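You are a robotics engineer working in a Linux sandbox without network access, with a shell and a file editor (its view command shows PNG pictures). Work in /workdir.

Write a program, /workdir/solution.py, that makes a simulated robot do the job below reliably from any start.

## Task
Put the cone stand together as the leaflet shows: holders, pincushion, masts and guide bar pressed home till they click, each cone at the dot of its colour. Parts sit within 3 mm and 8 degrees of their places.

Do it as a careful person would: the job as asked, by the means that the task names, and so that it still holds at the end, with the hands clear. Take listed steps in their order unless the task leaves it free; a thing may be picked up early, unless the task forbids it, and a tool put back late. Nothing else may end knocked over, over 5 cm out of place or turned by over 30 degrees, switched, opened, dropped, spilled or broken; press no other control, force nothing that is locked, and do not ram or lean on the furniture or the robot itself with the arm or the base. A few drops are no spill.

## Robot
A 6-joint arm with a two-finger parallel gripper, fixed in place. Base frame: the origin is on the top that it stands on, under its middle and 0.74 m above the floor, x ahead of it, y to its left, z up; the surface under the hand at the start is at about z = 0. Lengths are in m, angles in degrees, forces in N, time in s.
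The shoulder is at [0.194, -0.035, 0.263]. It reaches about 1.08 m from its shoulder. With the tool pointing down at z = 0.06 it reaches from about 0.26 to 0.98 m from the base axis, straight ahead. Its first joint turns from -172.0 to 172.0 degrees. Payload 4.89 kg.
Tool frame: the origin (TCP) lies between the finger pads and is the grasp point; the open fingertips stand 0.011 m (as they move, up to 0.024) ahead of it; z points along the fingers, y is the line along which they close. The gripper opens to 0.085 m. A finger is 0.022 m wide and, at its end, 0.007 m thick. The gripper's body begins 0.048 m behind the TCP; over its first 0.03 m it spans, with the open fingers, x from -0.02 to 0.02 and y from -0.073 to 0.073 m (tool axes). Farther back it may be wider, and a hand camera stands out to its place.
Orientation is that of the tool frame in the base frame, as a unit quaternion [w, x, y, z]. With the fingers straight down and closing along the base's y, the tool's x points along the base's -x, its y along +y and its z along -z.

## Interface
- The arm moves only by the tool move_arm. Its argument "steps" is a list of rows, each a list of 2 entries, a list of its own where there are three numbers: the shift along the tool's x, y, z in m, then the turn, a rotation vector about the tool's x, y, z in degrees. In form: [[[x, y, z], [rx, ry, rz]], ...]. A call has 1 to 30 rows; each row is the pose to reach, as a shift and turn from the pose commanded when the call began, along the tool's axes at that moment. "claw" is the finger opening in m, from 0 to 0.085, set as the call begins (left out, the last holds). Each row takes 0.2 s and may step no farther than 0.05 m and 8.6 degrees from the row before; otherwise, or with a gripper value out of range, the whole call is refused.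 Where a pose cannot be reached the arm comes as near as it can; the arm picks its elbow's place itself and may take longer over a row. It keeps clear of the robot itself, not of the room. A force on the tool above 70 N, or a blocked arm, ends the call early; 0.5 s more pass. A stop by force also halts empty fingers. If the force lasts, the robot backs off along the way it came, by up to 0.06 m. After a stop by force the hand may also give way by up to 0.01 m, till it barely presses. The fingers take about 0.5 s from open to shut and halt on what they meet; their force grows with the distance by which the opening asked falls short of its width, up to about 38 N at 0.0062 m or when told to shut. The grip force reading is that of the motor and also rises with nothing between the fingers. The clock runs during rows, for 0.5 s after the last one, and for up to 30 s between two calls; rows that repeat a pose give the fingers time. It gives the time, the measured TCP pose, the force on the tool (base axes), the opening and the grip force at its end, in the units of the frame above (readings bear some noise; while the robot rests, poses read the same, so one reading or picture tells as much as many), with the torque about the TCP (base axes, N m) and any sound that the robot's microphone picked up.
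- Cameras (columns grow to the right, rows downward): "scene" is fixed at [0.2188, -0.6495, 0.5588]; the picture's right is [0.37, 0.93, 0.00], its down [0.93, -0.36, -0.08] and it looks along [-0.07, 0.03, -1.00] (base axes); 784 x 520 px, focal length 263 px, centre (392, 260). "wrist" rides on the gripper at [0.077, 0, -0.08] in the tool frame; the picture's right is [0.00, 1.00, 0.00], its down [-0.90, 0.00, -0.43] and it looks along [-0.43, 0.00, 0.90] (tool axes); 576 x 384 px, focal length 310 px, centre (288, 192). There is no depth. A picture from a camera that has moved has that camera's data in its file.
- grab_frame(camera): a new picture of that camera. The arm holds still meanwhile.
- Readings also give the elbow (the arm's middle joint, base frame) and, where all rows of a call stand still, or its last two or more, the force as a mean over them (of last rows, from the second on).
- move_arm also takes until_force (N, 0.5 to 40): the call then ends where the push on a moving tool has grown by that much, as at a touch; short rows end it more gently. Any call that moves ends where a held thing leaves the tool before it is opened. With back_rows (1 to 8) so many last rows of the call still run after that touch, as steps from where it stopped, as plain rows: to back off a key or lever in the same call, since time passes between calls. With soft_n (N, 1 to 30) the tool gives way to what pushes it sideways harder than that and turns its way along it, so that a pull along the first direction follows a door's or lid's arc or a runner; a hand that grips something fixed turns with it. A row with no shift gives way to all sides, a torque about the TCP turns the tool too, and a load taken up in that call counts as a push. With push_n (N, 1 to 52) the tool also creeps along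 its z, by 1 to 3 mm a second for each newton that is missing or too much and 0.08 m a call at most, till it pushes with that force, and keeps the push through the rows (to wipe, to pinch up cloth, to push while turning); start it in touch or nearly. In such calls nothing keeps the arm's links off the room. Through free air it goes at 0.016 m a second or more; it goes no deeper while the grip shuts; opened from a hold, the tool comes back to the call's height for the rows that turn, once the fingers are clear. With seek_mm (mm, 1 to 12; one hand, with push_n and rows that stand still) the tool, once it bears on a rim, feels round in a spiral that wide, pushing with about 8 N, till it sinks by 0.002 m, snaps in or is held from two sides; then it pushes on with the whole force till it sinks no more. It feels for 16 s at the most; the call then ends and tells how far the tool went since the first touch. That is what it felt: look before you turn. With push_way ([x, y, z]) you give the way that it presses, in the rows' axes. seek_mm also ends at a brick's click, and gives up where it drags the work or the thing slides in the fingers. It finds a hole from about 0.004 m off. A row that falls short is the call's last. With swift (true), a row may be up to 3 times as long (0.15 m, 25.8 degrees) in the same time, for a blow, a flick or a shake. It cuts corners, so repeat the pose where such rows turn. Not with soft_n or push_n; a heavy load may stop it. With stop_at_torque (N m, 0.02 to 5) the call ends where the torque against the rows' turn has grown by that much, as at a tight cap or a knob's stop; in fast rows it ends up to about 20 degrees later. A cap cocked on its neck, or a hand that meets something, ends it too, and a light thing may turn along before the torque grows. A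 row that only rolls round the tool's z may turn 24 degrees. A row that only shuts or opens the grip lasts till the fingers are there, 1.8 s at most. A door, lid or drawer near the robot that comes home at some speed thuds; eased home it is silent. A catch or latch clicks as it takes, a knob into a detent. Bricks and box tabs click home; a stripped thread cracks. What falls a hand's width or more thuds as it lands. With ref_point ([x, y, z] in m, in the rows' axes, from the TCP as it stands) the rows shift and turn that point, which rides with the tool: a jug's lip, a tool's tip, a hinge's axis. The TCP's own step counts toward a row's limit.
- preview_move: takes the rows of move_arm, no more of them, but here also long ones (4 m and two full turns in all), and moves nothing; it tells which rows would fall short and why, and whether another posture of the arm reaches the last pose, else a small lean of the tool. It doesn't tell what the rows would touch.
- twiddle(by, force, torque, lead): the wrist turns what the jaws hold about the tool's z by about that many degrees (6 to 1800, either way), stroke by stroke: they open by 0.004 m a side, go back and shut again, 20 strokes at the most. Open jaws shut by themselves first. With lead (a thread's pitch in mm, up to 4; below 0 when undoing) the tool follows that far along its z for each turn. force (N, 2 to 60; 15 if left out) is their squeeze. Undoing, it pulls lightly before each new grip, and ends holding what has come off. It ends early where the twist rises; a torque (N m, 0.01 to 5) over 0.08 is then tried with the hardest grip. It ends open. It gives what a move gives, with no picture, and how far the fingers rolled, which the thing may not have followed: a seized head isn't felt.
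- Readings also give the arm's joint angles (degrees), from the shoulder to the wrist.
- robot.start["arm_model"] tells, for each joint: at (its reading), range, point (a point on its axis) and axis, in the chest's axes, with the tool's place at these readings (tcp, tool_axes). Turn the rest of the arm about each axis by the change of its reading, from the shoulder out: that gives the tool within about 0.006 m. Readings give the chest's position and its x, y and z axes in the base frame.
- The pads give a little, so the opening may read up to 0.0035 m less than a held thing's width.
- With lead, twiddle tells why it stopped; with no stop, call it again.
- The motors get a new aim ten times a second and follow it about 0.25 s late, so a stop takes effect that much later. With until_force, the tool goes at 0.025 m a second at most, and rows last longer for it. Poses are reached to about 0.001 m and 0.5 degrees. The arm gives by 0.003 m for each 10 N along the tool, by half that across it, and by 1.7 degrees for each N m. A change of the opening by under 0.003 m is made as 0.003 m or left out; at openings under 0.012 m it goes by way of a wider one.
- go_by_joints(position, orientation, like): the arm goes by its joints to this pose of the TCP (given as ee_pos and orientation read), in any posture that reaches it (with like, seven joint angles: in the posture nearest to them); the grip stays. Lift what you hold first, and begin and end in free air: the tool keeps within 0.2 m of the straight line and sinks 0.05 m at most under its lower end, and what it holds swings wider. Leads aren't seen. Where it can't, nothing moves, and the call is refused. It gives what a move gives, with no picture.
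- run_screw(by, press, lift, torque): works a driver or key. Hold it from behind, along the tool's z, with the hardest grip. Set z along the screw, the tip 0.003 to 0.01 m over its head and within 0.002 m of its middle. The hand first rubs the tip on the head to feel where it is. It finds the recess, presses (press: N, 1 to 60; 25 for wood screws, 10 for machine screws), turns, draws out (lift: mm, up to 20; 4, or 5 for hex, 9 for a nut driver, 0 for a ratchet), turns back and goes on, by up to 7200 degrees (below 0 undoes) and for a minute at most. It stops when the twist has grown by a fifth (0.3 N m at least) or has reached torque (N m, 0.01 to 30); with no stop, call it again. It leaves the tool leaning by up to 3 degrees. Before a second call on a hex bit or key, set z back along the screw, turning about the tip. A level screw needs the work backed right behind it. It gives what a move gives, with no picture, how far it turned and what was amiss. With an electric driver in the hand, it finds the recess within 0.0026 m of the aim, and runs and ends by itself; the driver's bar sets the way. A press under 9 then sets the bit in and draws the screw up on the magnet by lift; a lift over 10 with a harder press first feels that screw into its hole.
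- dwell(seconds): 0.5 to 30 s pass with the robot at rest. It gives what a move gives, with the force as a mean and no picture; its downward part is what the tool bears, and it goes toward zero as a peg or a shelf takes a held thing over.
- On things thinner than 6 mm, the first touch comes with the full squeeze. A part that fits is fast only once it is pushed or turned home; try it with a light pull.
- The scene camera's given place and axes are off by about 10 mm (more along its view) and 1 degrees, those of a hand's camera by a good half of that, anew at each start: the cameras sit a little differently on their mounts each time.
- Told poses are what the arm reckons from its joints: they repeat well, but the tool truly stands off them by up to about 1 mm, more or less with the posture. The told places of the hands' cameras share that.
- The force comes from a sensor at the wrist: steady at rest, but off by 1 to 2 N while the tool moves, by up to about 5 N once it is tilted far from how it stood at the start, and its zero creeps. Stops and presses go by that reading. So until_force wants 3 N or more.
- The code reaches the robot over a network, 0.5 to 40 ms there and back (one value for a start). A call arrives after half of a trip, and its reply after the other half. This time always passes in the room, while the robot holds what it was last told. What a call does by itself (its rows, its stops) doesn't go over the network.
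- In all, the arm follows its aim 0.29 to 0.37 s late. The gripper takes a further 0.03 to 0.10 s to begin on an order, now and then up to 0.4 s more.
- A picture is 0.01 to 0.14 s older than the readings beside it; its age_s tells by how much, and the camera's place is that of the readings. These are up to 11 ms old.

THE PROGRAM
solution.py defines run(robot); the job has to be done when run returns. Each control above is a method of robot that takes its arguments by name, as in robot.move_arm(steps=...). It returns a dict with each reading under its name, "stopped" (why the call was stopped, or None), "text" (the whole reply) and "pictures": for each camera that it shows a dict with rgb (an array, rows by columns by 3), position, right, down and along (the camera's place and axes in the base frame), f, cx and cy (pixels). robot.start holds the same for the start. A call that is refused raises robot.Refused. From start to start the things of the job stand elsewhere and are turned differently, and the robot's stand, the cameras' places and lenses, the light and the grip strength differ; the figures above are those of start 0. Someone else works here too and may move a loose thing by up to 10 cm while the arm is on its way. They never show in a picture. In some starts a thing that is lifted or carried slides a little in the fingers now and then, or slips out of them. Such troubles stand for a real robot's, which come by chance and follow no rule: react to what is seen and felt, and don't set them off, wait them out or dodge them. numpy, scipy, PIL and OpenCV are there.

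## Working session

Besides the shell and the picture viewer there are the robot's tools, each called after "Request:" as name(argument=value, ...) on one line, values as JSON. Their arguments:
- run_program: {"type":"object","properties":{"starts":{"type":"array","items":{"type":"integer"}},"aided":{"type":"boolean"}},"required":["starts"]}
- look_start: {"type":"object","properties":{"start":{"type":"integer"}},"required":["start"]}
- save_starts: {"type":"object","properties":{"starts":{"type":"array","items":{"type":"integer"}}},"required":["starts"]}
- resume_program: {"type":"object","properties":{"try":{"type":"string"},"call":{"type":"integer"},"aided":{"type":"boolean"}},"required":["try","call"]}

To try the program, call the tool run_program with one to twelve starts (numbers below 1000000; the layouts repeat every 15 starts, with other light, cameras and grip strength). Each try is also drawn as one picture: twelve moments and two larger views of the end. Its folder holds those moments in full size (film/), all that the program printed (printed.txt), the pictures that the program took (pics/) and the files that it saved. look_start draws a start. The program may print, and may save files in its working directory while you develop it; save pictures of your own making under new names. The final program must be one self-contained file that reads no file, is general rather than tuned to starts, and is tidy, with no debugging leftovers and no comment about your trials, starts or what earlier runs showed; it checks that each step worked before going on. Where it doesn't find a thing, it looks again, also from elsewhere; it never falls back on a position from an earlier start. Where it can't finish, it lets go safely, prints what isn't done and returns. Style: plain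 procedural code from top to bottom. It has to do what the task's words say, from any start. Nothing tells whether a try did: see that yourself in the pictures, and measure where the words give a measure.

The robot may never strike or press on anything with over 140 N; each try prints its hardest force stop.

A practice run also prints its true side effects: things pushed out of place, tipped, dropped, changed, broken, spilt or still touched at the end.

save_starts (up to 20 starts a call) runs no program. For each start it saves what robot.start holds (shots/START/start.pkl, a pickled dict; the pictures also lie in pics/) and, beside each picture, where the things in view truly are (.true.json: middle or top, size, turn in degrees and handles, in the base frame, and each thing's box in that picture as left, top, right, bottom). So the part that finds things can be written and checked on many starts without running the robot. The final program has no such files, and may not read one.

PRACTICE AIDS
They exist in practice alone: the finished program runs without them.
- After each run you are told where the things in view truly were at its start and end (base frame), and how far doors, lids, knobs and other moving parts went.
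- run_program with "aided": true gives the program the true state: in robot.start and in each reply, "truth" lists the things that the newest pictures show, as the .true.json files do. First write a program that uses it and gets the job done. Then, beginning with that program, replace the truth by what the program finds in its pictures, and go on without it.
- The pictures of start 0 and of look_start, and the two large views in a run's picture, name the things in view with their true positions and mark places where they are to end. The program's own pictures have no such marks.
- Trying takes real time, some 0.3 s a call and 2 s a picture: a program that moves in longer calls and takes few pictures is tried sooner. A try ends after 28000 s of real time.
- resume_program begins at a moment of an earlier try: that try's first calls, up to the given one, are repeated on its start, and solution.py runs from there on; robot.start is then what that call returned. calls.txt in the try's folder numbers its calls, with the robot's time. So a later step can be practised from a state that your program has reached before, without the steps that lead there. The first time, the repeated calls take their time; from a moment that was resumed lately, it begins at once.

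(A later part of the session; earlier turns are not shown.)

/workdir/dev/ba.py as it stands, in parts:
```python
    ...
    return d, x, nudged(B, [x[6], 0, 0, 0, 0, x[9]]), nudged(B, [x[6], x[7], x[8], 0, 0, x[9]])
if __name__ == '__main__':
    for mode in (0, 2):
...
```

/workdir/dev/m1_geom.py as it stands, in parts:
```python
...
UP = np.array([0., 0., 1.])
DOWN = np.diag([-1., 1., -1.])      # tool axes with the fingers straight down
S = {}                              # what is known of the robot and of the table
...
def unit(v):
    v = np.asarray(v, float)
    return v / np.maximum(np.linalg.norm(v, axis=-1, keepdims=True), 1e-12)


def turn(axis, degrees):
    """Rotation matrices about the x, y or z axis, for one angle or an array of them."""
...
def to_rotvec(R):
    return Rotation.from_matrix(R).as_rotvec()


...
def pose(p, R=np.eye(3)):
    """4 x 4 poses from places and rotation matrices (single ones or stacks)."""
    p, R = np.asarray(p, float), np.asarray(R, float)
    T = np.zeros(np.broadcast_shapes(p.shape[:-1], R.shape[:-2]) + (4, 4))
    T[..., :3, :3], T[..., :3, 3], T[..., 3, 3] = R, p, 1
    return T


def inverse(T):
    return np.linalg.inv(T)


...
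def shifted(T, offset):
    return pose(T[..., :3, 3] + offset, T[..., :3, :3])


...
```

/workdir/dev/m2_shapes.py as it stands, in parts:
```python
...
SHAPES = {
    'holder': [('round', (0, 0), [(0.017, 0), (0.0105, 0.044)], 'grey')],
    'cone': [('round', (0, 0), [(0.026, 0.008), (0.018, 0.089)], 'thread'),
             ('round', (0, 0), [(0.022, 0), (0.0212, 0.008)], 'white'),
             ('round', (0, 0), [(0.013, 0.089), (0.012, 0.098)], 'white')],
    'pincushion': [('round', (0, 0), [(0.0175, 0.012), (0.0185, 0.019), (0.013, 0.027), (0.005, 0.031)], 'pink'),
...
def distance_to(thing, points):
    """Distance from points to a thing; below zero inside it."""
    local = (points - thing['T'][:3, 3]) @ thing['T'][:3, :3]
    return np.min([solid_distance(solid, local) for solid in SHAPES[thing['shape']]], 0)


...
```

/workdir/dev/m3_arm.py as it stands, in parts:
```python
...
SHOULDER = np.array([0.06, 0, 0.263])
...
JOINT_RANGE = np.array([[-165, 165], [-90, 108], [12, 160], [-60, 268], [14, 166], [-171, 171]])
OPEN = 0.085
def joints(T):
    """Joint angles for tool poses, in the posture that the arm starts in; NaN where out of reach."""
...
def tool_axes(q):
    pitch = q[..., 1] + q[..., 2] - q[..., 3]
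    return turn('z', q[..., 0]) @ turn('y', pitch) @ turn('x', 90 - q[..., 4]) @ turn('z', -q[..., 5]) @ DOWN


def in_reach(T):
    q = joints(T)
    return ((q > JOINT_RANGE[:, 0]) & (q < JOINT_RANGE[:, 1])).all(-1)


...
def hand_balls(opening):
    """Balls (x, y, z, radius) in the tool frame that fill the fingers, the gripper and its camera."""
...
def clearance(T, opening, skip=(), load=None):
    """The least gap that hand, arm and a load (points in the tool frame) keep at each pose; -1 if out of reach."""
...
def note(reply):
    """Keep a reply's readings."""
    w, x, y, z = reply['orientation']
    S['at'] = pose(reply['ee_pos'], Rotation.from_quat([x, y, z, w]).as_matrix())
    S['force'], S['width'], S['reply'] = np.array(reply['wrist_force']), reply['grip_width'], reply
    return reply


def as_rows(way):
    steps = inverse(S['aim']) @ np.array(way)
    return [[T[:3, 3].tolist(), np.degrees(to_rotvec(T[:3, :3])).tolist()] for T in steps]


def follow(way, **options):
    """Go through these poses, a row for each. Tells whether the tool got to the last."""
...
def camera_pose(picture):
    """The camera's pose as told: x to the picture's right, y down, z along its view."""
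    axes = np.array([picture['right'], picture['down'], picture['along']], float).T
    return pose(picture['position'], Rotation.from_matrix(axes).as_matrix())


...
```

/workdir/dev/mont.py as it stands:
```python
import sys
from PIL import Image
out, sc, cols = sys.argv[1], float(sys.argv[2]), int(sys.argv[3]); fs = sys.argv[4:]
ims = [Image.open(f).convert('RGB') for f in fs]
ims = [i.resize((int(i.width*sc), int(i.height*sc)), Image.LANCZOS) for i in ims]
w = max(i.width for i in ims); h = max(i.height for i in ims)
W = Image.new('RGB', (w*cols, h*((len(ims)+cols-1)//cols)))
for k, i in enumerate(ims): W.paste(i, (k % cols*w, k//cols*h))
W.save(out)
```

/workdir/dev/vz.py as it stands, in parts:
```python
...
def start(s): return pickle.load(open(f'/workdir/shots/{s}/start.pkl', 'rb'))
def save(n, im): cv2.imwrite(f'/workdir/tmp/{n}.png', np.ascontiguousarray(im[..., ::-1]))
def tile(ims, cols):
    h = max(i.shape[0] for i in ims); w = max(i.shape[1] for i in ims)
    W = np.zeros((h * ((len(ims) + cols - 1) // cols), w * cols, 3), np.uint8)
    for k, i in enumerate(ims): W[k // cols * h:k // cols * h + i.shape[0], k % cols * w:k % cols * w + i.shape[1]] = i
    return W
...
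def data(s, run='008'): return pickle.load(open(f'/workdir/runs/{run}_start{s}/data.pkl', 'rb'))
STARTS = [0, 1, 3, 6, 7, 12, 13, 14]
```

```bash
cd /workdir; sed 's/"joints allow[^"]*"//; s/mean force: //' runs/010_start0/printed.txt | head -90 | cut -c1-330
```

```text
grip t 8.5 [0.3604, -0.8308, 0.0431] F [-0.8, 0.8, -0.4] M [-0.15, -0.13, -0.01] w 0.0324 None ['[-0.81, 0.88, -0.48]', ]
above t 13.0 [0.1642, -0.391, 0.1283] F [-1.4, 1.2, -1.3] M [-0.17, -0.21, 0.01] w 0.0324 None []
lower t 15.8 [0.1647, -0.3912, 0.0811] F [-0.6, 0.2, -6.7] M [-0.11, -0.14, 0.0] w 0.0324 stopped in row 7: the force on the tool changed by as much as was asked; the commanded pose now lies on the row's line, as far along as the tool got [, "stopped in row 7: the force on the tool changed by as much as was asked; the commanded 
time_s: 15.8
ee_pos: [0.1647, -0.3912, 0.0811]
orientation: [0.001, 0.566, 0.825, 0.001]
wrist_force: [-0.6, 0.2, -6.7]
wrist_torque: [-0.11, -0.14, 0.0]
grip_width: 0.0324
grasp_force: 37.8
joint angles: [-94.4, 14.7, 0.0, 138.9, 153.5, 89.8, -25.6]
elbow: [0.0589, -0.1079, 0.6739]
joints allow a turn about the tool's z of: [200.0, -150.0]
chest position: [0.0001, 0.0001, 0.2631]
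chest axes: [[1.0, 0.0, 0.0], [0.0, 1.0, 0.0001], [0.0, -0.0001, 1.0]]
stopped in row 7: the force on the tool changed by as much as was asked; the commanded pose now lies on the row's line, as far along as the tool got
['stopped', 'text', 'time_s', 'ee_pos', 'orientation', 'wrist_force', 'wrist_torque', 'grip_width', 'grasp_force', 'joint angles', 'elbow', , 'chest position', 'chest axes', 'stopped in row 7', 'truth', 'pictures']
still t 17.9 [0.1648, -0.3911, 0.0835] F [-0.6, 1.7, 0.6] M [-0.12, -0.15, -0.01] w 0.0324 None ['[-0.52, 2.06, 0.59]', ]
push 10 t 19.3 [0.1646, -0.3911, 0.0819] F [-0.8, 3.6, 9.0] M [-0.09, -0.19, 0.0] w 0.0324 None ['[-0.82, 3.13, 7.4]', ]
push 20 t 20.8 [0.1649, -0.3909, 0.075] F [-0.5, 5.0, 13.4] M [-0.09, -0.14, 0.0] w 0.0324 None ['[-0.63, 4.1, 9.74]', ]
push 30 t 22.2 [0.1648, -0.3912, 0.0736] F [-0.3, 8.4, 28.6] M [-0.01, -0.14, 0.0] w 0.0324 None ['[-0.36, 7.84, 25.84]', ]
push 45 t 23.7 [0.1647, -0.391, 0.0557] F [-0.1, 6.7, 22.5] M [-0.12, -0.25, 0.12] w 0.0324 None ['[-0.28, 5.87, 19.4]', , 'heard: snap']
open t 25.6 [0.1647, -0.391, 0.0557] F [-0.2, 1.5, -0.1] M [-0.21, -0.05, 0.02] w 0.0447 None ['[-0.22, 1.46, -0.17]', ]
time_s: 31.9
ee_pos: [0.3588, -0.6997, 0.0337]
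orientation: [-0.003, 0.566, 0.825, 0.002]
wrist_force: [-0.6, 0.9, -0.5]
wrist_torque: [-0.12, -0.11, 0.04]
grip_width: 0.0501
grasp_force: 0.1
joint angles: [-77.0, 53.3, 0.0, 74.5, 127.5, 90.1, -8.1]
elbow: [0.1441, -0.3311, 0.517]
joints allow a turn about the tool's z of: [180.0, -160.0]
chest position: [0.0001, 0.0001, 0.2631]
chest axes: [[1.0, 0.0, 0.0], [0.0, 1.0, 0.0], [0.0, 0.0, 1.0]]
grip t 33.8 [0.3601, -0.6986, 0.0432] F [-0.1, 1.1, -1.2] M [-0.16, -0.01, 0.01] w 0.0339 None ['[-0.22, 1.07, -1.14]', ]
above t 37.2 [0.191, -0.4572, 0.1269] F [-0.8, 1.0, -0.9] M [-0.16, -0.13, 0.01] w 0.0339 None []
lower t 38.9 [0.1911, -0.4571, 0.1092] F [-0.9, 0.5, 0.2] M [-0.13, -0.18, 0.02] w 0.0339 stopped in row 3: the force on the tool changed by as much as was asked; the commanded pose now lies on the row's line, as far along as the tool got [, "stopped in row 3: the force on the tool changed by as much as was asked; the commanded 
still t 41.0 [0.1911, -0.4571, 0.1093] F [-0.9, 1.0, -0.4] M [-0.14, -0.16, 0.02] w 0.0339 None ['[-1.11, 0.83, -0.4]', ]
seek t 46.9 [0.1891, -0.4551, 0.1014] F [-1.0, 0.4, -0.4] M [-0.16, -0.11, 0.01] w 0.0339 stopped in row 3: it sank and bears again, or is held from two sides; the commanded pose is now the measured one ['[-1.36, 1.86, 6.27]', , 'the tool went since the first touch: [-0.002, 0.0022, -0.0076]', 'stopped in row 3: it sank and bear
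time_s: 46.9
ee_pos: [0.1891, -0.4551, 0.1014]
orientation: [0.003, 0.57, 0.822, -0.005]
wrist_force: [-1.0, 0.4, -0.4]
[-1.36, 1.86, 6.27]
wrist_torque: [-0.16, -0.11, 0.01]
grip_width: 0.0339
grasp_force: 37.7
joint angles: [-90.6, 18.0, 0.0, 127.9, 146.6, 90.0, -21.1]
elbow: [0.066, -0.1309, 0.6669]
joints allow a turn about the tool's z of: [190.0, -150.0]
the tool went since the first touch: [-0.002, 0.0022, -0.0076]
chest position: [0.0001, 0.0001, 0.2631]
chest axes: [[1.0, 0.0, 0.0], [0.0, 1.0, 0.0], [0.0, 0.0, 1.0]]
stopped in row 3: it sank and bears again, or is held from two sides; the commanded pose is now the measured one
lower t 47.9 [0.1891, -0.4552, 0.1014] F [-0.6, 0.4, -0.4] M [-0.12, -0.1, 0.01] w 0.0339 stopped in row 1: the force on the tool changed by as much as was asked; the commanded pose now lies on the row's line, as far along as the tool got [, "stopped in row 1: the force on the tool changed by as much as was asked; the commanded 
push 10 t 49.3 [0.1891, -0.4552, 0.1014] F [-0.6, 3.2, 7.5] M [-0.1, -0.08, 0.01] w 0.0339 None ['[-0.64, 3.43, 8.86]', ]
push 20 t 50.8 [0.1891, -0.4551, 0.0878] F [-0.7, 1.4, 0.2] M [-0.19, -0.07, 0.03] w 0.0339 None ['[-0.77, 1.92, 2.92]', ]
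push 30 t 52.2 [0.1892, -0.4552, 0.0667] F [-1.1, 2.2, 5.7] M [-0.04, -0.14, 0.0] w 0.0339 None ['[-0.66, 1.46, 3.06]', ]
push 45 t 53.7 [0.1889, -0.4554, 0.0482] F [-1.5, 4.2, 11.2] M [-0.07, -0.26, 0.01] w 0.0339 None ['[-0.81, 4.44, 12.12]', , 'heard: snap']
open t 55.5 [0.1889, -0.4553, 0.048] F [-1.2, 1.0, -0.6] M [-0.14, -0.21, 0.01] w 0.0465 None ['[-1.28, 0.89, -0.63]', ]
grip t 64.3 [0.3609, -0.1733, 0.0415] F [-5.4, 5.5, 25.9] M [0.02, 0.03, 0.02] w 0.0375 None ['[-4.53, 5.31, 23.23]', ]
above t 68.5 [0.2995, -0.5578, 0.0676] F [-1.1, 0.8, -0.8] M [-0.11, -0.18, 0.0] w 0.0375 None []
lower t 69.9 [0.2982, -0.5577, 0.0556] F [-1.8, 2.9, -1.7] M [-0.29, -0.03, 0.02] w 0.0375 stopped in row 3: the force on the tool changed by as much as was asked; the commanded pose now lies on the row's line, as far along as the tool got [, 'heard: snap', "stopped in row 3: the force on the tool changed by as much as was asked
push 10 t 71.3 [0.2983, -0.5577, 0.0556] F [-4.6, 7.4, 9.9] M [-0.25, 0.1, 0.02] w 0.0375 None ['[-4.47, 7.31, 9.66]', ]
push 20 t 72.8 [0.2984, -0.5577, 0.0556] F [-5.4, 10.5, 19.4] M [-0.17, 0.12, 0.03] w 0.0375 None ['[-5.21, 9.88, 17.82]', ]
push 30 t 74.2 [0.2987, -0.5586, 0.0538] F [-5.8, 10.9, 25.9] M [-0.01, -0.03, -0.12] w 0.0375 None ['[-5.88, 11.05, 25.32]', ]
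push 45 t 75.7 [0.2995, -0.5609, 0.0447] F [5.5, 7.4, 35.9] M [0.22, 0.52, -0.03] w 0.0372 None ['[-3.58, 7.12, 31.61]', , 'heard: pop']
open t 78.0 [0.2998, -0.561, 0.0446] F [-1.2, 0.9, -1.0] M [-0.13, -0.19, 0.01] w 0.0495 None ['[-1.15, 0.76, -0.9]', , 'heard: snap']
time_s: 83.3
ee_pos: [0.1607, -0.7346, 0.0693]
orientation: [0.0, 0.566, 0.825, -0.002]
wrist_force: [-1.2, 1.7, -0.3]
wrist_torque: [-0.26, -0.17, 0.01]
grip_width: 0.0699
grasp_force: 0.0
joint angles: [-92.6, 48.0, 0.0, 79.1, 127.3, 90.2, -23.6]
elbow: [0.053, -0.316, 0.5469]
joints allow a turn about the tool's z of: [190.0, -150.0]
chest position: [0.0001, 0.0001, 0.2631]
chest axes: [[1.0, 0.0, 0.0], [0.0, 1.0, 0.0], [0.0, 0.0, 1.0]]
grip t 85.2 [0.161, -0.7382, 0.0838] F [-0.8, 1.1, -2.5] M [-0.14, -0.13, 0.0] w 0.0447 None ['[-0.71, 1.15, -2.45]', ]
above t 88.5 [0.166, -0.3907, 0.1683] F [-0.6, 0.4, -0.9] M [-0.04, -0.09, 0.0] w 0.0447 None []
lower t 92.3 [0.1654, -0.3914, 0.0887] F [-0.6, 2.1, -1.3] M [-0.18, -0.1, 0.03] w 0.0447 None []
open t 93.8 [0.1654, -0.3914, 0.0886] F [-0.8, 1.3, -1.0] M [-0.18, -0.14, 0.02] w 0.0573 None ['[-0.67, 1.52, -0.9]', ]
grip t 100.6 [0.2485, -0.2016, 0.088] F [-0.9, 2.9, 5.6] M [-0.04, -0.14, 0.02] w 0.018 None ['[-0.36, 1.43, -0.03]', ]
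above 0.1080 t 103.6 [0.2678, -0.464, 0.1272] F [-0.5, 1.1, -0.7] M [-0.16, -0.09, 0.03] w 0.018 None []
lower t 105.4 [0.2674, -0.4635, 0.108] F [-1.3, 1.2, 0.7] M [-0.18, -0.18, 0.01] w 0.018 stopped in row 3: the force on the tool changed by as much as was asked; the commanded pose now lies on the row's line, as far along as the tool got [, "stopped in row 3: the force on the tool changed by as much as was asked; the commanded p
push 10 t 106.8 [0.2675, -0.4637, 0.1079] F [-1.8, 3.0, 10.0] M [-0.05, -0.18, 0.01] w 0.018 None ['[-1.68, 2.81, 8.43]', ]
push 20 t 108.3 [0.2676, -0.4639, 0.1079] F [-2.2, 6.6, 20.7] M [0.17, -0.09, 0.0] w 0.018 None ['[-2.24, 5.86, 18.66]', ]
```

View /workdir/runs/010_start0/film.png

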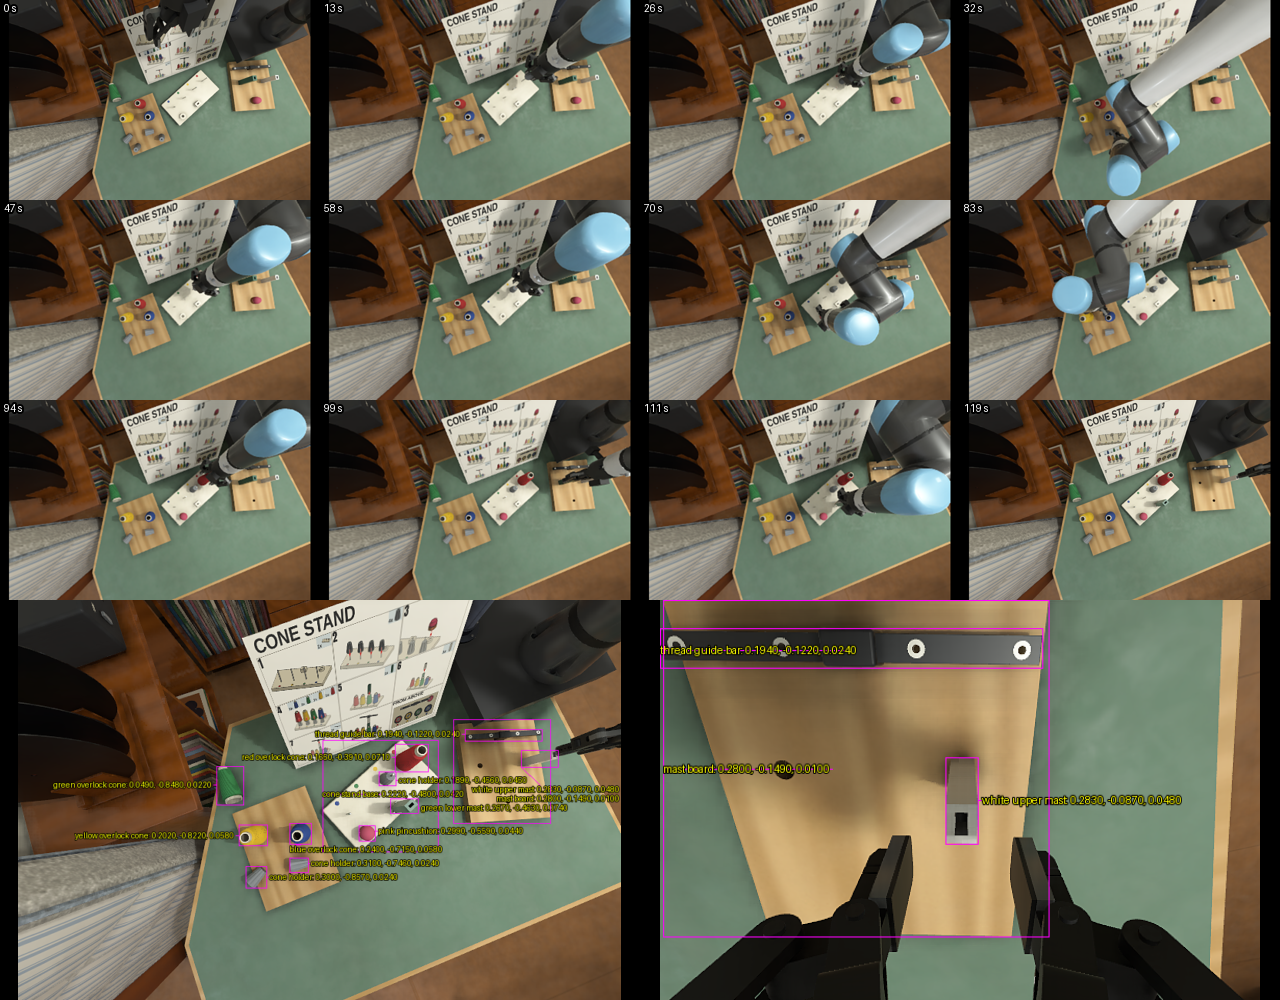

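```bash
cd /workdir; cat > dev/e6.py <<'EOF'

import pickle, re
def eased(start, end, step=0.04, deg=8):
    q0, q1 = joints(start), joints(end)
    axes = tool_axes(q0 + (q1 - q0) * np.linspace(0, 1, 41)[:, None])
    fastest = np.degrees(np.linalg.norm(to_rotvec(axes[:-1].transpose(0, 2, 1) @ axes[1:]), axis=1)).max() * 40
    span = max(np.linalg.norm(end[:3, 3] - start[:3, 3]) / step, fastest / deg)
    rows = int(max(1.57 * span, 4.4 * np.sqrt(span))) + 1
    share = (1 - np.cos(np.pi * np.arange(1, rows + 1)[:, None] / rows)) / 2
    return pose(start[:3, 3] + (end[:3, 3] - start[:3, 3]) * share, tool_axes(q0 + (q1 - q0) * share))

def run(robot):
    note(robot.start)
    S.update(robot=robot, aim=S['at'], held=None, opening=OPEN, things=[dict(name='robot stand', shape='robot stand', T=np.eye(4))])
    S['mount'] = inverse(S['at']) @ camera_pose(robot.start['pictures']['wrist'])
    follow(eased(S['aim'], shifted(S['aim'], [0, 0, 0.05])))
    follow(eased(S['aim'], pose([0.42, -0.35, 0.33], turn('z', -45) @ DOWN)))
    for d in ([0, 0, -0.15], [0, 0, 0.15], [0, 0, -0.05], [0, 0, 0.05], [0.1, -0.3, 0], [-0.1, 0.3, 0], [0, 0, -0.01], [0, 0, 0.01]):
        w = eased(S['aim'], shifted(S['aim'], d)); follow(w)
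        e = (S['at'] - S['aim'])[:3, 3]; note(robot.dwell(seconds=0.5))
        print(d, len(w), np.round(e * 1000, 1), np.round((S['at'] - S['aim'])[:3, 3] * 1000, 1), np.round(np.degrees(to_rotvec(S['at'][:3, :3] @ S['aim'][:3, :3].T)), 2))
    rng = np.random.default_rng(1); out = []
    JOINT_RANGE[:] = [[-170, 170], [-95, 112], [2, 164], [-66, 273], [5, 170], [-175, 175]]
    for k in range(110):
        while 1:
            R = turn('z', -45) @ turn('y', rng.uniform(-60, 25)) @ turn('x', rng.normal() * 18) @ turn('z', rng.uniform(-180, 180)) @ DOWN
            T = pose([0.42, -0.35, 0.33], R)
            if in_reach(T) and abs(joints(T)[5]) < 140: break
        follow(eased(S['aim'], T)); S['aim'] = S['aim']
        for rep in range(2):
            tests = []
            while len(tests) < 4:
                p = turn('z', rng.uniform(-75, 10))[:, 0] * rng.uniform(0.1, 0.28) + [0.06, 0, rng.uniform(0.03, 0.36)]
                tests.append(pose(p, R))
            way = [x for t in tests for x in (t, T)]
            try: txt = robot.preview_move(steps=as_rows(way))['text']
            except robot.Refused as e: txt = 'refused ' + str(e)
            out.append((T, tests, txt))
            if k < 3: print(txt)
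    pickle.dump((out, S['mount']), open('prev.pkl', 'wb'))
EOF
cat dev/m1_geom.py dev/m2_shapes.py dev/m3_arm.py dev/e6.py > solution.py
```

```text
(no output)
```

Request:
run_program(starts=[0], aided=true)

```text
start 0: the program ran to its end; ended at 625 s after 371 calls; force stops 0; side effects: none; picture: runs/011_start0/film.png
truly, at the start (base frame, m): cone stand base middle [0.222, -0.48, 0.042], turned -69.0 degrees; red overlock cone middle [0.161, -0.738, 0.058], turned 78.0 degrees; yellow overlock cone middle [0.202, -0.822, 0.058], turned 157.0 degrees; green overlock cone middle [0.049, -0.848, 0.022], turned 93.0 degrees; blue overlock cone middle [0.235, -0.717, 0.058], turned 180.0 degrees; cone holder middle [0.36, -0.831, 0.031], turned -180.0 degrees; cone holder middle [0.36, -0.699, 0.031], turned 180.0 degrees; cone holder middle [0.3, -0.857, 0.024], turned 61.0 degrees; cone holder middle [0.31, -0.746, 0.024], turned 80.0 degrees; green lower mast middle [0.247, -0.201, 0.055], turned 163.0 degrees; white upper mast middle [0.283, -0.087, 0.048], turned 163.0 degrees; thread guide bar middle [0.194, -0.122, 0.024], turned 73.0 degrees; pink pincushion middle [0.361, -0.174, 0.03], turned 163.0 degrees; cone stand leaflet middle [-0.024, -0.456, 0.133], turned 90.0 degrees; cone board middle [0.26, -0.765, 0.005], turned 90.0 degrees
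truly, at the end (base frame, m): cone stand base middle [0.222, -0.48, 0.042], turned -69.0 degrees; red overlock cone middle [0.161, -0.738, 0.058], turned 78.0 degrees; yellow overlock cone middle [0.202, -0.822, 0.058], turned 157.0 degrees; green overlock cone middle [0.049, -0.848, 0.022], turned 93.0 degrees; blue overlock cone middle [0.235, -0.717, 0.058], turned 180.0 degrees; cone holder middle [0.36, -0.831, 0.031], turned -180.0 degrees; cone holder middle [0.36, -0.699, 0.031], turned 180.0 degrees; cone holder middle [0.3, -0.857, 0.024], turned 61.0 degrees; cone holder middle [0.31, -0.746, 0.024], turned 80.0 degrees; green lower mast middle [0.247, -0.201, 0.055], turned 163.0 degrees; white upper mast middle [0.283, -0.087, 0.048], turned 163.0 degrees; thread guide bar middle [0.194, -0.122, 0.024], turned 73.0 degrees; pink pincushion middle [0.361, -0.174, 0.03], turned 163.0 degrees; mast board middle [0.28, -0.149, 0.01], turned 73.0 degrees
[0, 0, -0.15] 9 [-0.1  0.3  0.3] [-0.1  0.3  0.4] [0.   0.   0.23]
[0, 0, 0.15] 9 [-0.3  0.6  0.3] [-0.3  0.6  0.1] [0.   0.   0.23]
[0, 0, -0.05] 5 [-0.1  0.3  0. ] [-0.1  0.3  0.2] [-0.   -0.    0.23]
[0, 0, 0.05] 5 [-0.1  0.2  0. ] [-0.1  0.2 -0.1] [-0.   -0.    0.23]
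[0.1, -0.3, 0] 13 [-0.3  0.1  0.2] [-0.3  0.2  0.5] [0.   0.   0.23]
[-0.1, 0.3, 0] 13 [-0.3  0.3  0. ] [-0.2  0.1 -0.1] [0.   0.   0.23]
[0, 0, -0.01] 3 [-0.1 -0.   0.5] [-0.1 -0.   0.4] [0.   0.   0.23]
[0, 0, 0.01] 3 [-0.  -0.   0.7] [-0.  -0.1  0.5] [0.   0.   0.23]
would fall short: row 1, 2, 3, 4, 5, 7, 8 (row 1: the arm would meet the robot's body; short by 0.174 m and 0.0 degrees; another posture of the arm reaches the last pose)
would fall short: row 1, 2, 3, 4, 5, 7, 8 (row 1: the arm would meet the robot's body; short by 0.158 m and 0.0 degrees; another posture of the arm reaches the last pose)
would fall short: row 1, 2, 3, 4, 5, 6, 7, 8 (row 1: the arm would meet the robot's body; short by 0.05 m and 0.0 degrees; another posture of the arm reaches the last pose)
would fall short: row 1, 2, 3, 4, 5, 6, 7, 8 (row 1: the arm would meet the robot's body; short by 0.069 m and 0.0 degrees; another posture of the arm reaches the last pose)
would fall short: row 1, 2, 7, 8 (row 1: the arm would meet the robot's body; short by 0.06 m and 0.0 degrees; another posture of the arm reaches the last pose)
would fall short: row 1 (row 1: the arm would meet the robot's body; short by 0.004 m and 0.0 degrees; another posture of the arm reaches the last pose)
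```

```bash
cd /workdir/dev; cat > sc.py <<'EOF'
from ba import *
import re
out, mount = pickle.load(open('/workdir/runs/011_start0/prev.pkl', 'rb')); S['mount'] = mount
S['things'] = [dict(name='robot stand', shape='robot stand', T=np.eye(4))]
JOINT_RANGE[:] = [[-170, 170], [-95, 112], [2, 174], [-66, 273], [5, 170], [-175, 175]]
good, bound, why = [], [], []
for T, tests, txt in out:
    m = re.search(r'\(row (\d+): ([^;]*); short by ([\d.]+) m and ([\d.]+)', txt)
    if not m:
        if 'every row' in txt: good += tests
        else: print(txt)
        continue
    r = int(m[1]); good += tests[:(r - 1) // 2]
    if r % 2 == 0: continue
    t = tests[(r - 1) // 2]; d = unit(T[:3, 3] - t[:3, 3])
    bound.append(shifted(t, d * float(m[3]))); why.append(m[2])
good, bound = np.array(good), np.array(bound)
if __name__ == '__main__':
    import collections; print(len(good), collections.Counter(why))
    q = joints(bound); c = clearance(bound, OPEN)
    import matplotlib; matplotlib.use('Agg'); import matplotlib.pyplot as plt
    f, a = plt.subplots(2, 2, figsize=(12, 9)); qg = joints(good); b = np.array(['body' in w for w in why])
    for ax, (i, j) in zip(a.flat, ((2, 3), (2, 1), (2, 5))):
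        ax.plot(qg[:, i], qg[:, j], 'g.'); ax.plot(q[b, i], q[b, j], 'r.'); ax.plot(q[~b, i], q[~b, j], 'b.')
    a[1, 1].plot(qg[:, 2], clearance(good, OPEN), 'g.'); a[1, 1].plot(q[b, 2], c[b], 'r.'); a[1, 1].set_ylim(-0.05, 0.2)
    plt.savefig('/workdir/tmp/a.png')
EOF
python3 sc.py
```

```text
105 Counter({"the arm would meet the robot's body": 200, "the arm can't take that pose from this posture": 7, 'joint 6 at its end (1 is at the shoulder)': 2})Traceback (most recent call last):
  File "/workdir/dev/sc.py", line 21, in <module>
    import matplotlib; matplotlib.use('Agg'); import matplotlib.pyplot as plt
    ^^^^^^^^^^^^^^^^^
ModuleNotFoundError: No module named 'matplotlib'
```

```bash
cd /workdir/dev; cat >> vz.py <<'EOF'
def plot(sets, xr, yr, size=(560, 420), title=''):
    im = np.full((size[1], size[0], 3), 255, np.uint8)
    for k in range(1, 10):
        x, y = size[0] * k // 10, size[1] * k // 10
        im[:, x] = im[y] = 230
        cv2.putText(im, '%.3g' % (xr[0] + (xr[1] - xr[0]) * k / 10), (x - 12, size[1] - 4), 0, 0.35, (0, 0, 0)); cv2.putText(im, '%.3g' % (yr[1] - (yr[1] - yr[0]) * k / 10), (2, y + 3), 0, 0.35, (0, 0, 0))
    for X, Y, c in sets:
        for x, y in zip(X, Y):
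            if np.isfinite(x + y): cv2.circle(im, (int((x - xr[0]) / (xr[1] - xr[0]) * size[0]), int((yr[1] - y) / (yr[1] - yr[0]) * size[1])), 2, c, -1)
    cv2.putText(im, title, (40, 14), 0, 0.5, (0, 0, 0))
    return im
EOF
python3 - <<'EOF'
import re
s=open('sc.py').read()
s=s[:s.index("    import matplotlib")]+'''    qg = joints(good); b = np.array(['body' in w for w in why]); G, R, Bl = (0, 170, 0), (255, 0, 0), (0, 0, 255)
    ims = [plot([(qg[:, 2], qg[:, j], G), (q[b, 2], q[b, j], R), (q[~b, 2], q[~b, j], Bl)], (115, 175), yr, title='elbow vs %d' % j) for j, yr in ((3, (40, 240)), (1, (-70, 30)), (5, (-180, 180)))]
    ims.append(plot([(qg[:, 2], clearance(good, OPEN), G), (q[b, 2], c[b], R)], (115, 175), (-0.04, 0.16), title='clearance'))
    save('a', tile(ims, 2))
'''
open('sc.py','w').write(s)
EOF
python3 sc.py
```

```text
105 Counter({"the arm would meet the robot's body": 200, "the arm can't take that pose from this posture": 7, 'joint 6 at its end (1 is at the shoulder)': 2})
```

View /workdir/tmp/a.png

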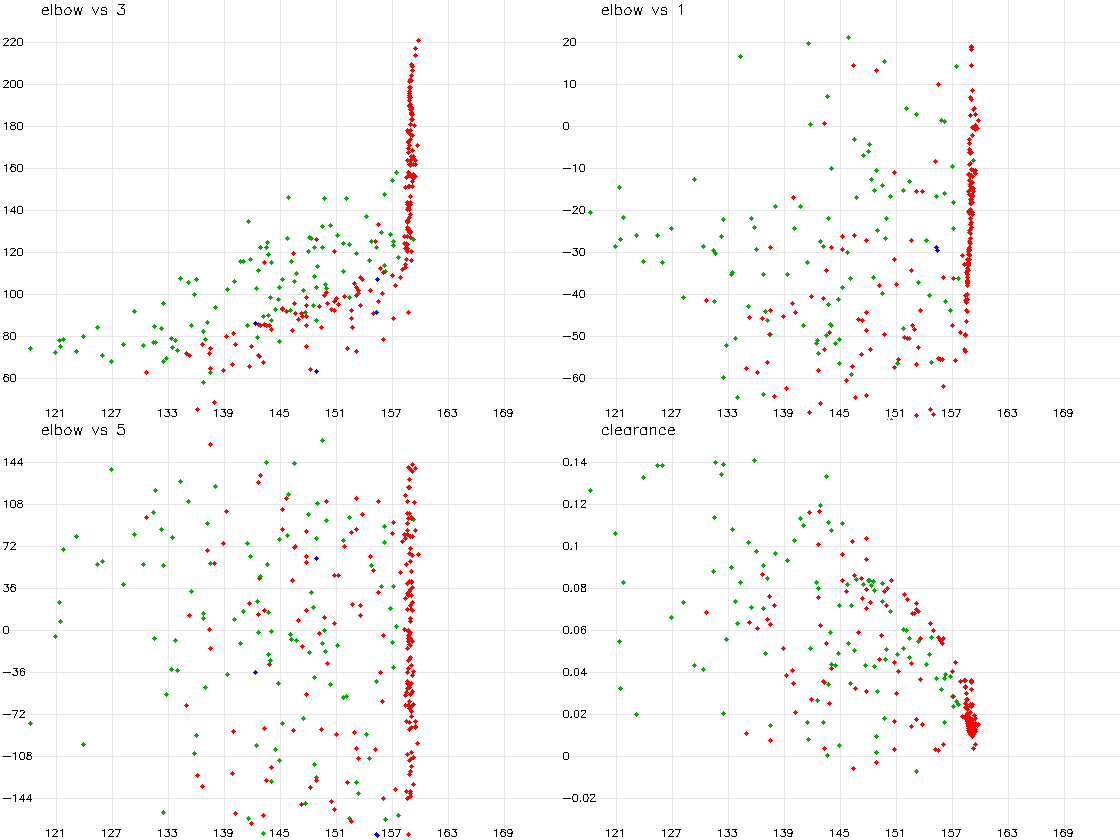

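```bash
cd /workdir/dev; cat > sc2.py <<'EOF'
from sc import *
def seg(P, a, b):
    d = b - a; t = np.clip(((P - a[:, None]) * d[:, None]).sum(-1) / (d * d).sum(-1)[:, None], 0, 1)
    return np.linalg.norm(P - a[:, None] - t[..., None] * d[:, None], axis=-1)
def feats(T):
    q = joints(T); balls = hand_balls(OPEN)
    M = balls[:, :3] @ T[:, :3, :3].transpose(0, 2, 1) + T[:, None, :3, 3]; r = balls[:, 3]
    plane = turn('z', q[:, 0]); side = plane[:, :, 1]; up = (plane @ turn('y', q[:, 1]))[:, :, 2]
    a = SHOULDER + 0.138 * side
    d1 = (seg(M, SHOULDER + 0.038 * side, SHOULDER + 0.158 * side) - r).min(1) - 0.06
    d2 = (seg(M, a, a + 0.4 * up) - r).min(1) - 0.05
    d3 = (seg(M, SHOULDER + 0 * side - UP * 0.1, SHOULDER + 0 * side + UP * 0.02) - r).min(1) - 0.06
    fake = dict(shape='p', T=np.eye(4)); SHAPES['p'] = SHAPES['robot stand'][:1]
    d4 = (distance_to(fake, M) - r).min(1)
    return q, np.c_[d1, d2, d3, d4]
q, D = feats(bound); b = np.array(['body' in w for w in why]) & (q[:, 2] < 158)
qg, Dg = feats(good)
np.set_printoptions(suppress=True, linewidth=200)
o = np.argsort(D[b].min(1))
print(np.round(D[b].min(1)[o] * 1000).astype(int)); print(D[b].argmin(1)[o])
for k in o[-14:]: print(np.round(q[b][k]), np.round(D[b][k] * 1000), np.round(bound[b][k][:3, 3], 3))
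o = np.argsort(Dg.min(1)); print(np.round(Dg.min(1)[o] * 1000).astype(int)[:50]); print(Dg.argmin(1)[o][:50])
EOF
python3 sc2.py
```

```text
[-6  2  2  3  3  3  3  5  6  8  8  9  9  9 10 10 10 10 10 11 11 11 12 12 13 13 13 13 13 14 15 15 16 17 17 17 17 18 18 18 18 18 19 19 19 20 20 20 21 21 22 22 22 22 22 23 23 23 24 24 24 25 25 25 25 25
 26 26 27 27 27 27 29 29 29 31 31 33 34 34 36]
[3 0 3 3 3 3 3 0 0 0 0 0 0 0 0 0 0 0 0 0 0 0 0 0 1 0 0 0 0 0 0 0 0 0 0 0 0 2 0 0 0 0 0 0 0 0 0 0 0 0 0 0 0 0 0 0 2 0 0 0 0 0 0 0 2 0 0 1 0 0 0 0 0 0 0 0 0 0 0 0 0]
[-143.  -64.  138.   48.   62.   57.] [ 35.  26. 112. 205.] [ 0.215 -0.194  0.322]
[-45. -66. 143.  85. 104. 133.] [ 27.  40.  70. 187.] [ 0.203 -0.036  0.307]
[-81. -41. 131.  63.  90.  96.] [ 27.  32.  84. 199.] [ 0.205 -0.068  0.326]
[-71. -58. 143.  86.  89. 127.] [ 27.  40.  96. 182.] [ 0.234 -0.081  0.285]
[-76. -61. 146.  92.  86. 113.] [ 27.  40.  98. 183.] [ 0.242 -0.107  0.277]
[-88. -44. 148.  94. 107. -55.] [ 29.  45.  50. 115.] [ 0.129 -0.144  0.231]
[-49. -49. 153. 105.  93. -88.] [ 29.  39.  81. 117.] [ 0.26  -0.044  0.206]
[-86. -49. 144.  85.  99. -30.] [ 29.  40.  45. 144.] [ 0.166 -0.119  0.256]
[-73. -26. 145.  92.  87. 103.] [ 31.  42. 110. 100.] [ 0.241 -0.086  0.193]
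[ -97.  -54.  147.   91.   76. -149.] [ 31.  41.  92. 136.] [ 0.233 -0.159  0.252]
[-66. -29. 145.  93.  90.  86.] [ 33.  43.  90. 121.] [ 0.242 -0.075  0.2  ]
[-61. -71. 150. 101.  89. 110.] [ 34.  45.  92. 185.] [ 0.262 -0.077  0.288]
[-76. -26. 147.  95.  82.  71.] [ 34.  45. 102. 114.] [ 0.256 -0.095  0.186]
[-68. -27. 148.  98.  91.  84.] [ 36.  46.  86. 100.] [ 0.236 -0.082  0.179]
[-3  0 13 15 16 17 18 19 21 23 27 28 28 29 29 30 31 32 32 32 33 34 38 38 39 39 39 40 40 40 46 46 47 50 51 55 56 56 57 58 59 59 61 61 62 62 63 64 66 68]
[3 3 0 2 3 0 0 3 0 2 0 0 0 0 0 0 0 3 0 0 3 0 2 3 0 0 0 0 0 3 3 0 0 3 3 0 0 2 0 0 0 0 3 0 0 0 0 0 3 2]
```

```bash
cd /workdir/dev; python3 -c "
from vz import *
d=data(3); save('a', tile([cv2.resize(l['pic']['rgb'],None,fx=0.8,fy=0.8,interpolation=cv2.INTER_AREA) for l in d['log'][:9]],3))
"
```

```text
(no output)
```

View /workdir/tmp/a.png

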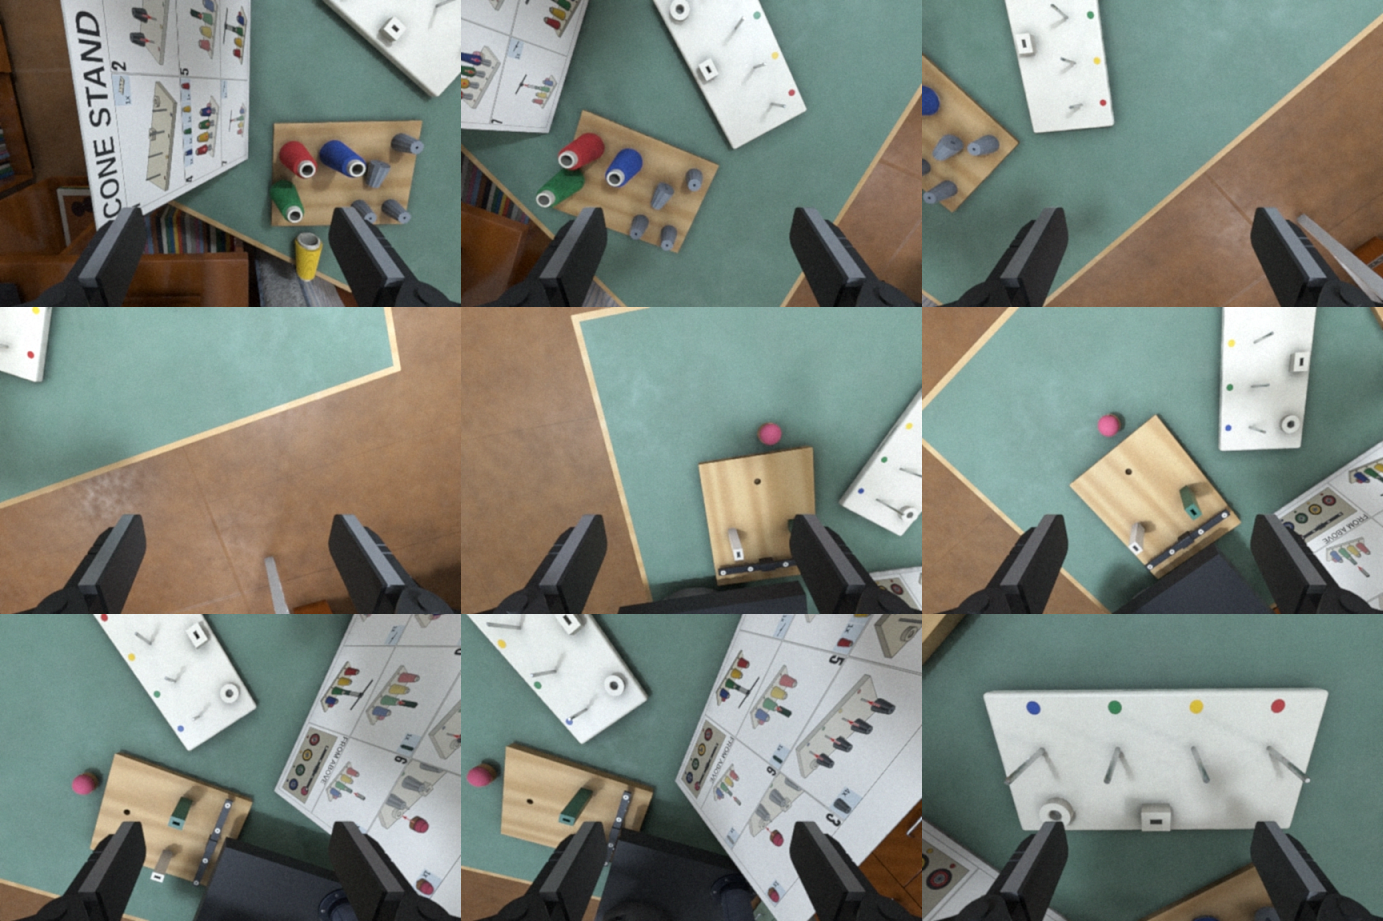

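```bash
cd /workdir; ls runs/010_start0/pics | head -40; python3 dev/mont.py tmp/a.png 0.8 3 $(ls runs/010_start0/pics/*wrist.png | head -10 | tail -9)
```

```text
000_scene.json
000_scene.png
000_wrist.json
000_wrist.png
007_wrist.json
007_wrist.png
019_wrist.json
019_wrist.png
025_wrist.json
025_wrist.png
040_wrist.json
040_wrist.png
045_wrist.json
045_wrist.png
055_wrist.json
055_wrist.png
061_wrist.json
061_wrist.png
066_wrist.json
066_wrist.png
071_wrist.json
071_wrist.png
081_wrist.json
081_wrist.png
```

View /workdir/tmp/a.png

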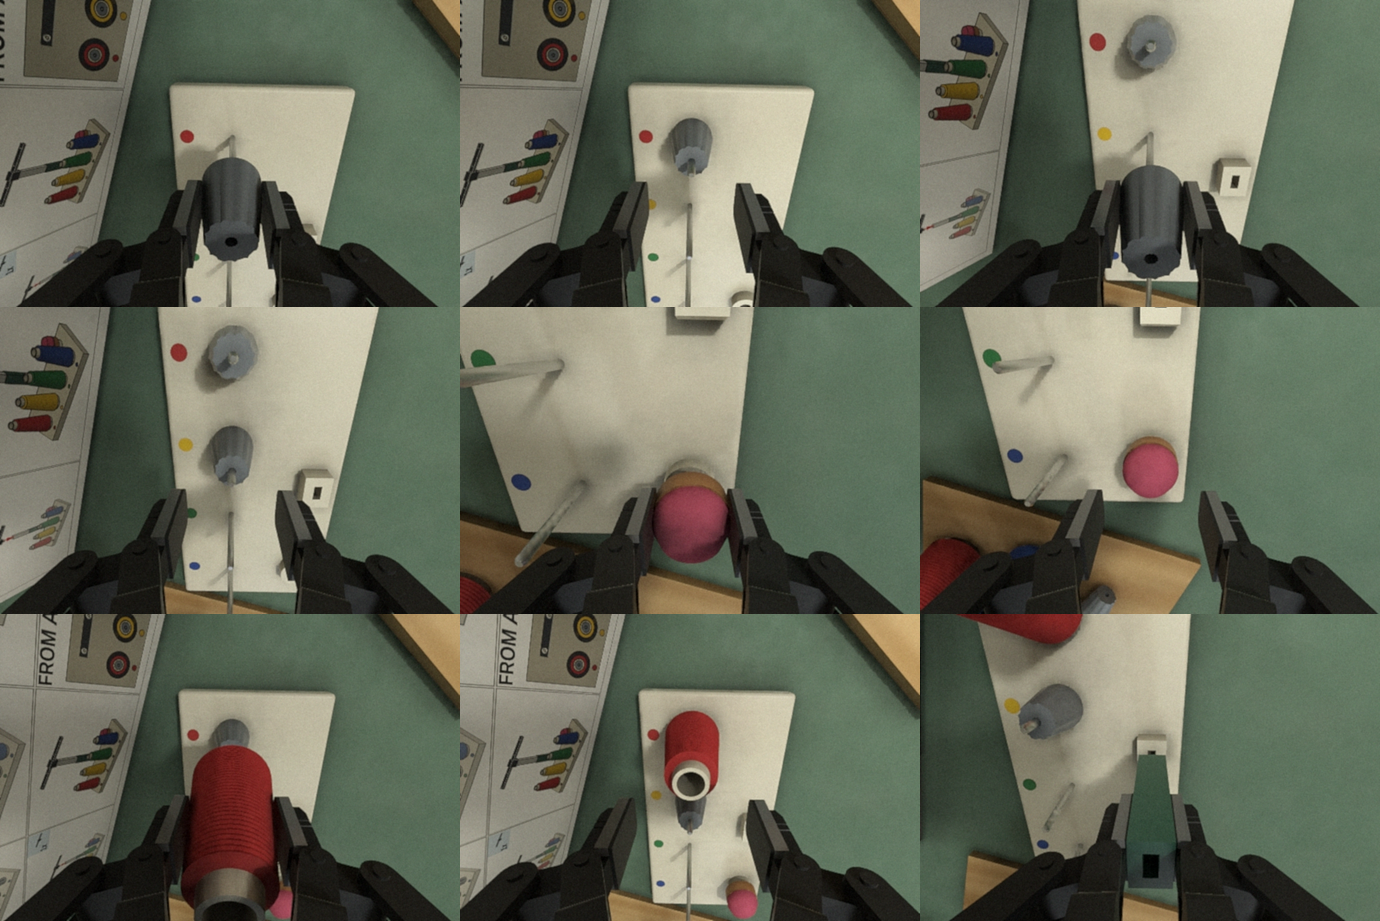

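```bash
cd /workdir/dev; cat > t0.py <<'EOF'
from ba import *
A = np.array([[0.55, 0.28, -0.83], [0.83, -1.38, 0.55], [1 / 3, 1 / 3, 1 / 3]], np.float32)
def mat(ims):
    v = np.vstack([(np.log(cv2.GaussianBlur(i.astype(np.float32), (0, 0), 1.5)[::5, ::5] + 4) @ A.T).reshape(-1, 3) for i in ims])
    k = (v[:, 1] < -0.1) & (v[:, 2] > 3.9)
    m = np.median(v[k], 0); m0 = m
    for _ in range(4): k = (np.abs(v - m) < [0.08, 0.06, 0.6]).all(1); m = np.median(v[k], 0)
    return np.round(m0, 2), np.round(m, 2), round(k.mean(), 2)
for s in range(15):
    st = start(s); p = st['pictures']
    print(s, 'scene', *mat([p['scene']['rgb']]), 'f', p['scene']['f'], p['wrist']['f'], np.round(p['scene']['position'], 2), '|', *(mat([l['pic']['rgb'] for l in data(s)['log'][:8]]) if s in STARTS else ''))
EOF
python3 t0.py; python3 -c "
from vz import *
save('a', tile([cv2.resize(start(s)['pictures']['scene']['rgb'],None,fx=0.42,fy=0.42,interpolation=cv2.INTER_AREA) for s in range(15)],4))"
```

```text
0 scene [ 0.03 -0.23  4.87] [ 0.03 -0.24  4.88] 0.27 f 262.7 309.7 [ 0.22 -0.65  0.56] | [ 0.06 -0.26  4.68] [ 0.06 -0.26  4.68] 0.36
1 scene [-0.11 -0.22  4.73] [-0.11 -0.23  4.78] 0.11 f 340.5 309.7 [0.06 0.64 0.72] | [-0.1  -0.24  4.61] [-0.1  -0.25  4.62] 0.3
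2 scene [-0.06 -0.22  5.02] [-0.06 -0.22  5.02] 0.26 f 349.6 309.7 [ 0.4  -0.5   0.72] |
3 scene [-0.1  -0.22  5.08] [-0.1  -0.22  5.07] 0.17 f 262.7 309.7 [ 0.21 -0.65  0.72] | [-0.09 -0.22  4.88] [-0.09 -0.23  4.89] 0.36
4 scene [-0.03 -0.21  4.88] [-0.03 -0.22  4.89] 0.17 f 277.0 309.7 [ 0.22 -0.65  0.72] |
5 scene [ 0.02 -0.21  5.03] [ 0.02 -0.22  5.03] 0.16 f 262.7 309.7 [ 0.21 -0.65  0.72] |
6 scene [-0.   -0.21  4.84] [-0.   -0.21  4.85] 0.18 f 285.3 309.7 [ 0.22 -0.65  0.72] | [ 0.01 -0.24  4.7 ] [ 0.01 -0.24  4.7 ] 0.34
7 scene [ 0.01 -0.23  4.93] [ 0.   -0.23  4.94] 0.25 f 318.6 309.7 [ 0.22 -0.65  0.56] | [ 0.01 -0.24  4.77] [ 0.01 -0.24  4.78] 0.34
8 scene [ 0.01 -0.25  4.81] [ 0.   -0.25  4.84] 0.29 f 351.0 309.7 [ 0.06 -0.5   0.56] |
9 scene [-0.02 -0.23  4.93] [-0.02 -0.24  4.93] 0.18 f 304.5 309.7 [ 0.22 -0.5   0.72] |
10 scene [ 0.01 -0.24  4.84] [ 0.01 -0.24  4.85] 0.18 f 270.8 309.7 [ 0.06 -0.65  0.56] |
11 scene [-0.03 -0.24  4.89] [-0.03 -0.25  4.88] 0.14 f 307.0 309.7 [0.22 0.49 0.72] |
12 scene [-0.08 -0.22  4.91] [-0.08 -0.22  4.92] 0.21 f 264.6 309.7 [ 0.39 -0.65  0.72] | [-0.08 -0.23  5.03] [-0.09 -0.23  5.04] 0.37
13 scene [-0.01 -0.22  4.96] [-0.01 -0.22  4.97] 0.22 f 262.7 309.7 [ 0.22 -0.65  0.56] | [ 0.03 -0.21  4.94] [ 0.03 -0.21  4.96] 0.35
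14 scene [-0.   -0.22  4.98] [-0.   -0.22  4.98] 0.19 f 302.4 309.7 [ 0.4  -0.65  0.72] | [ 0.02 -0.23  4.8 ] [ 0.02 -0.23  4.81] 0.33
```

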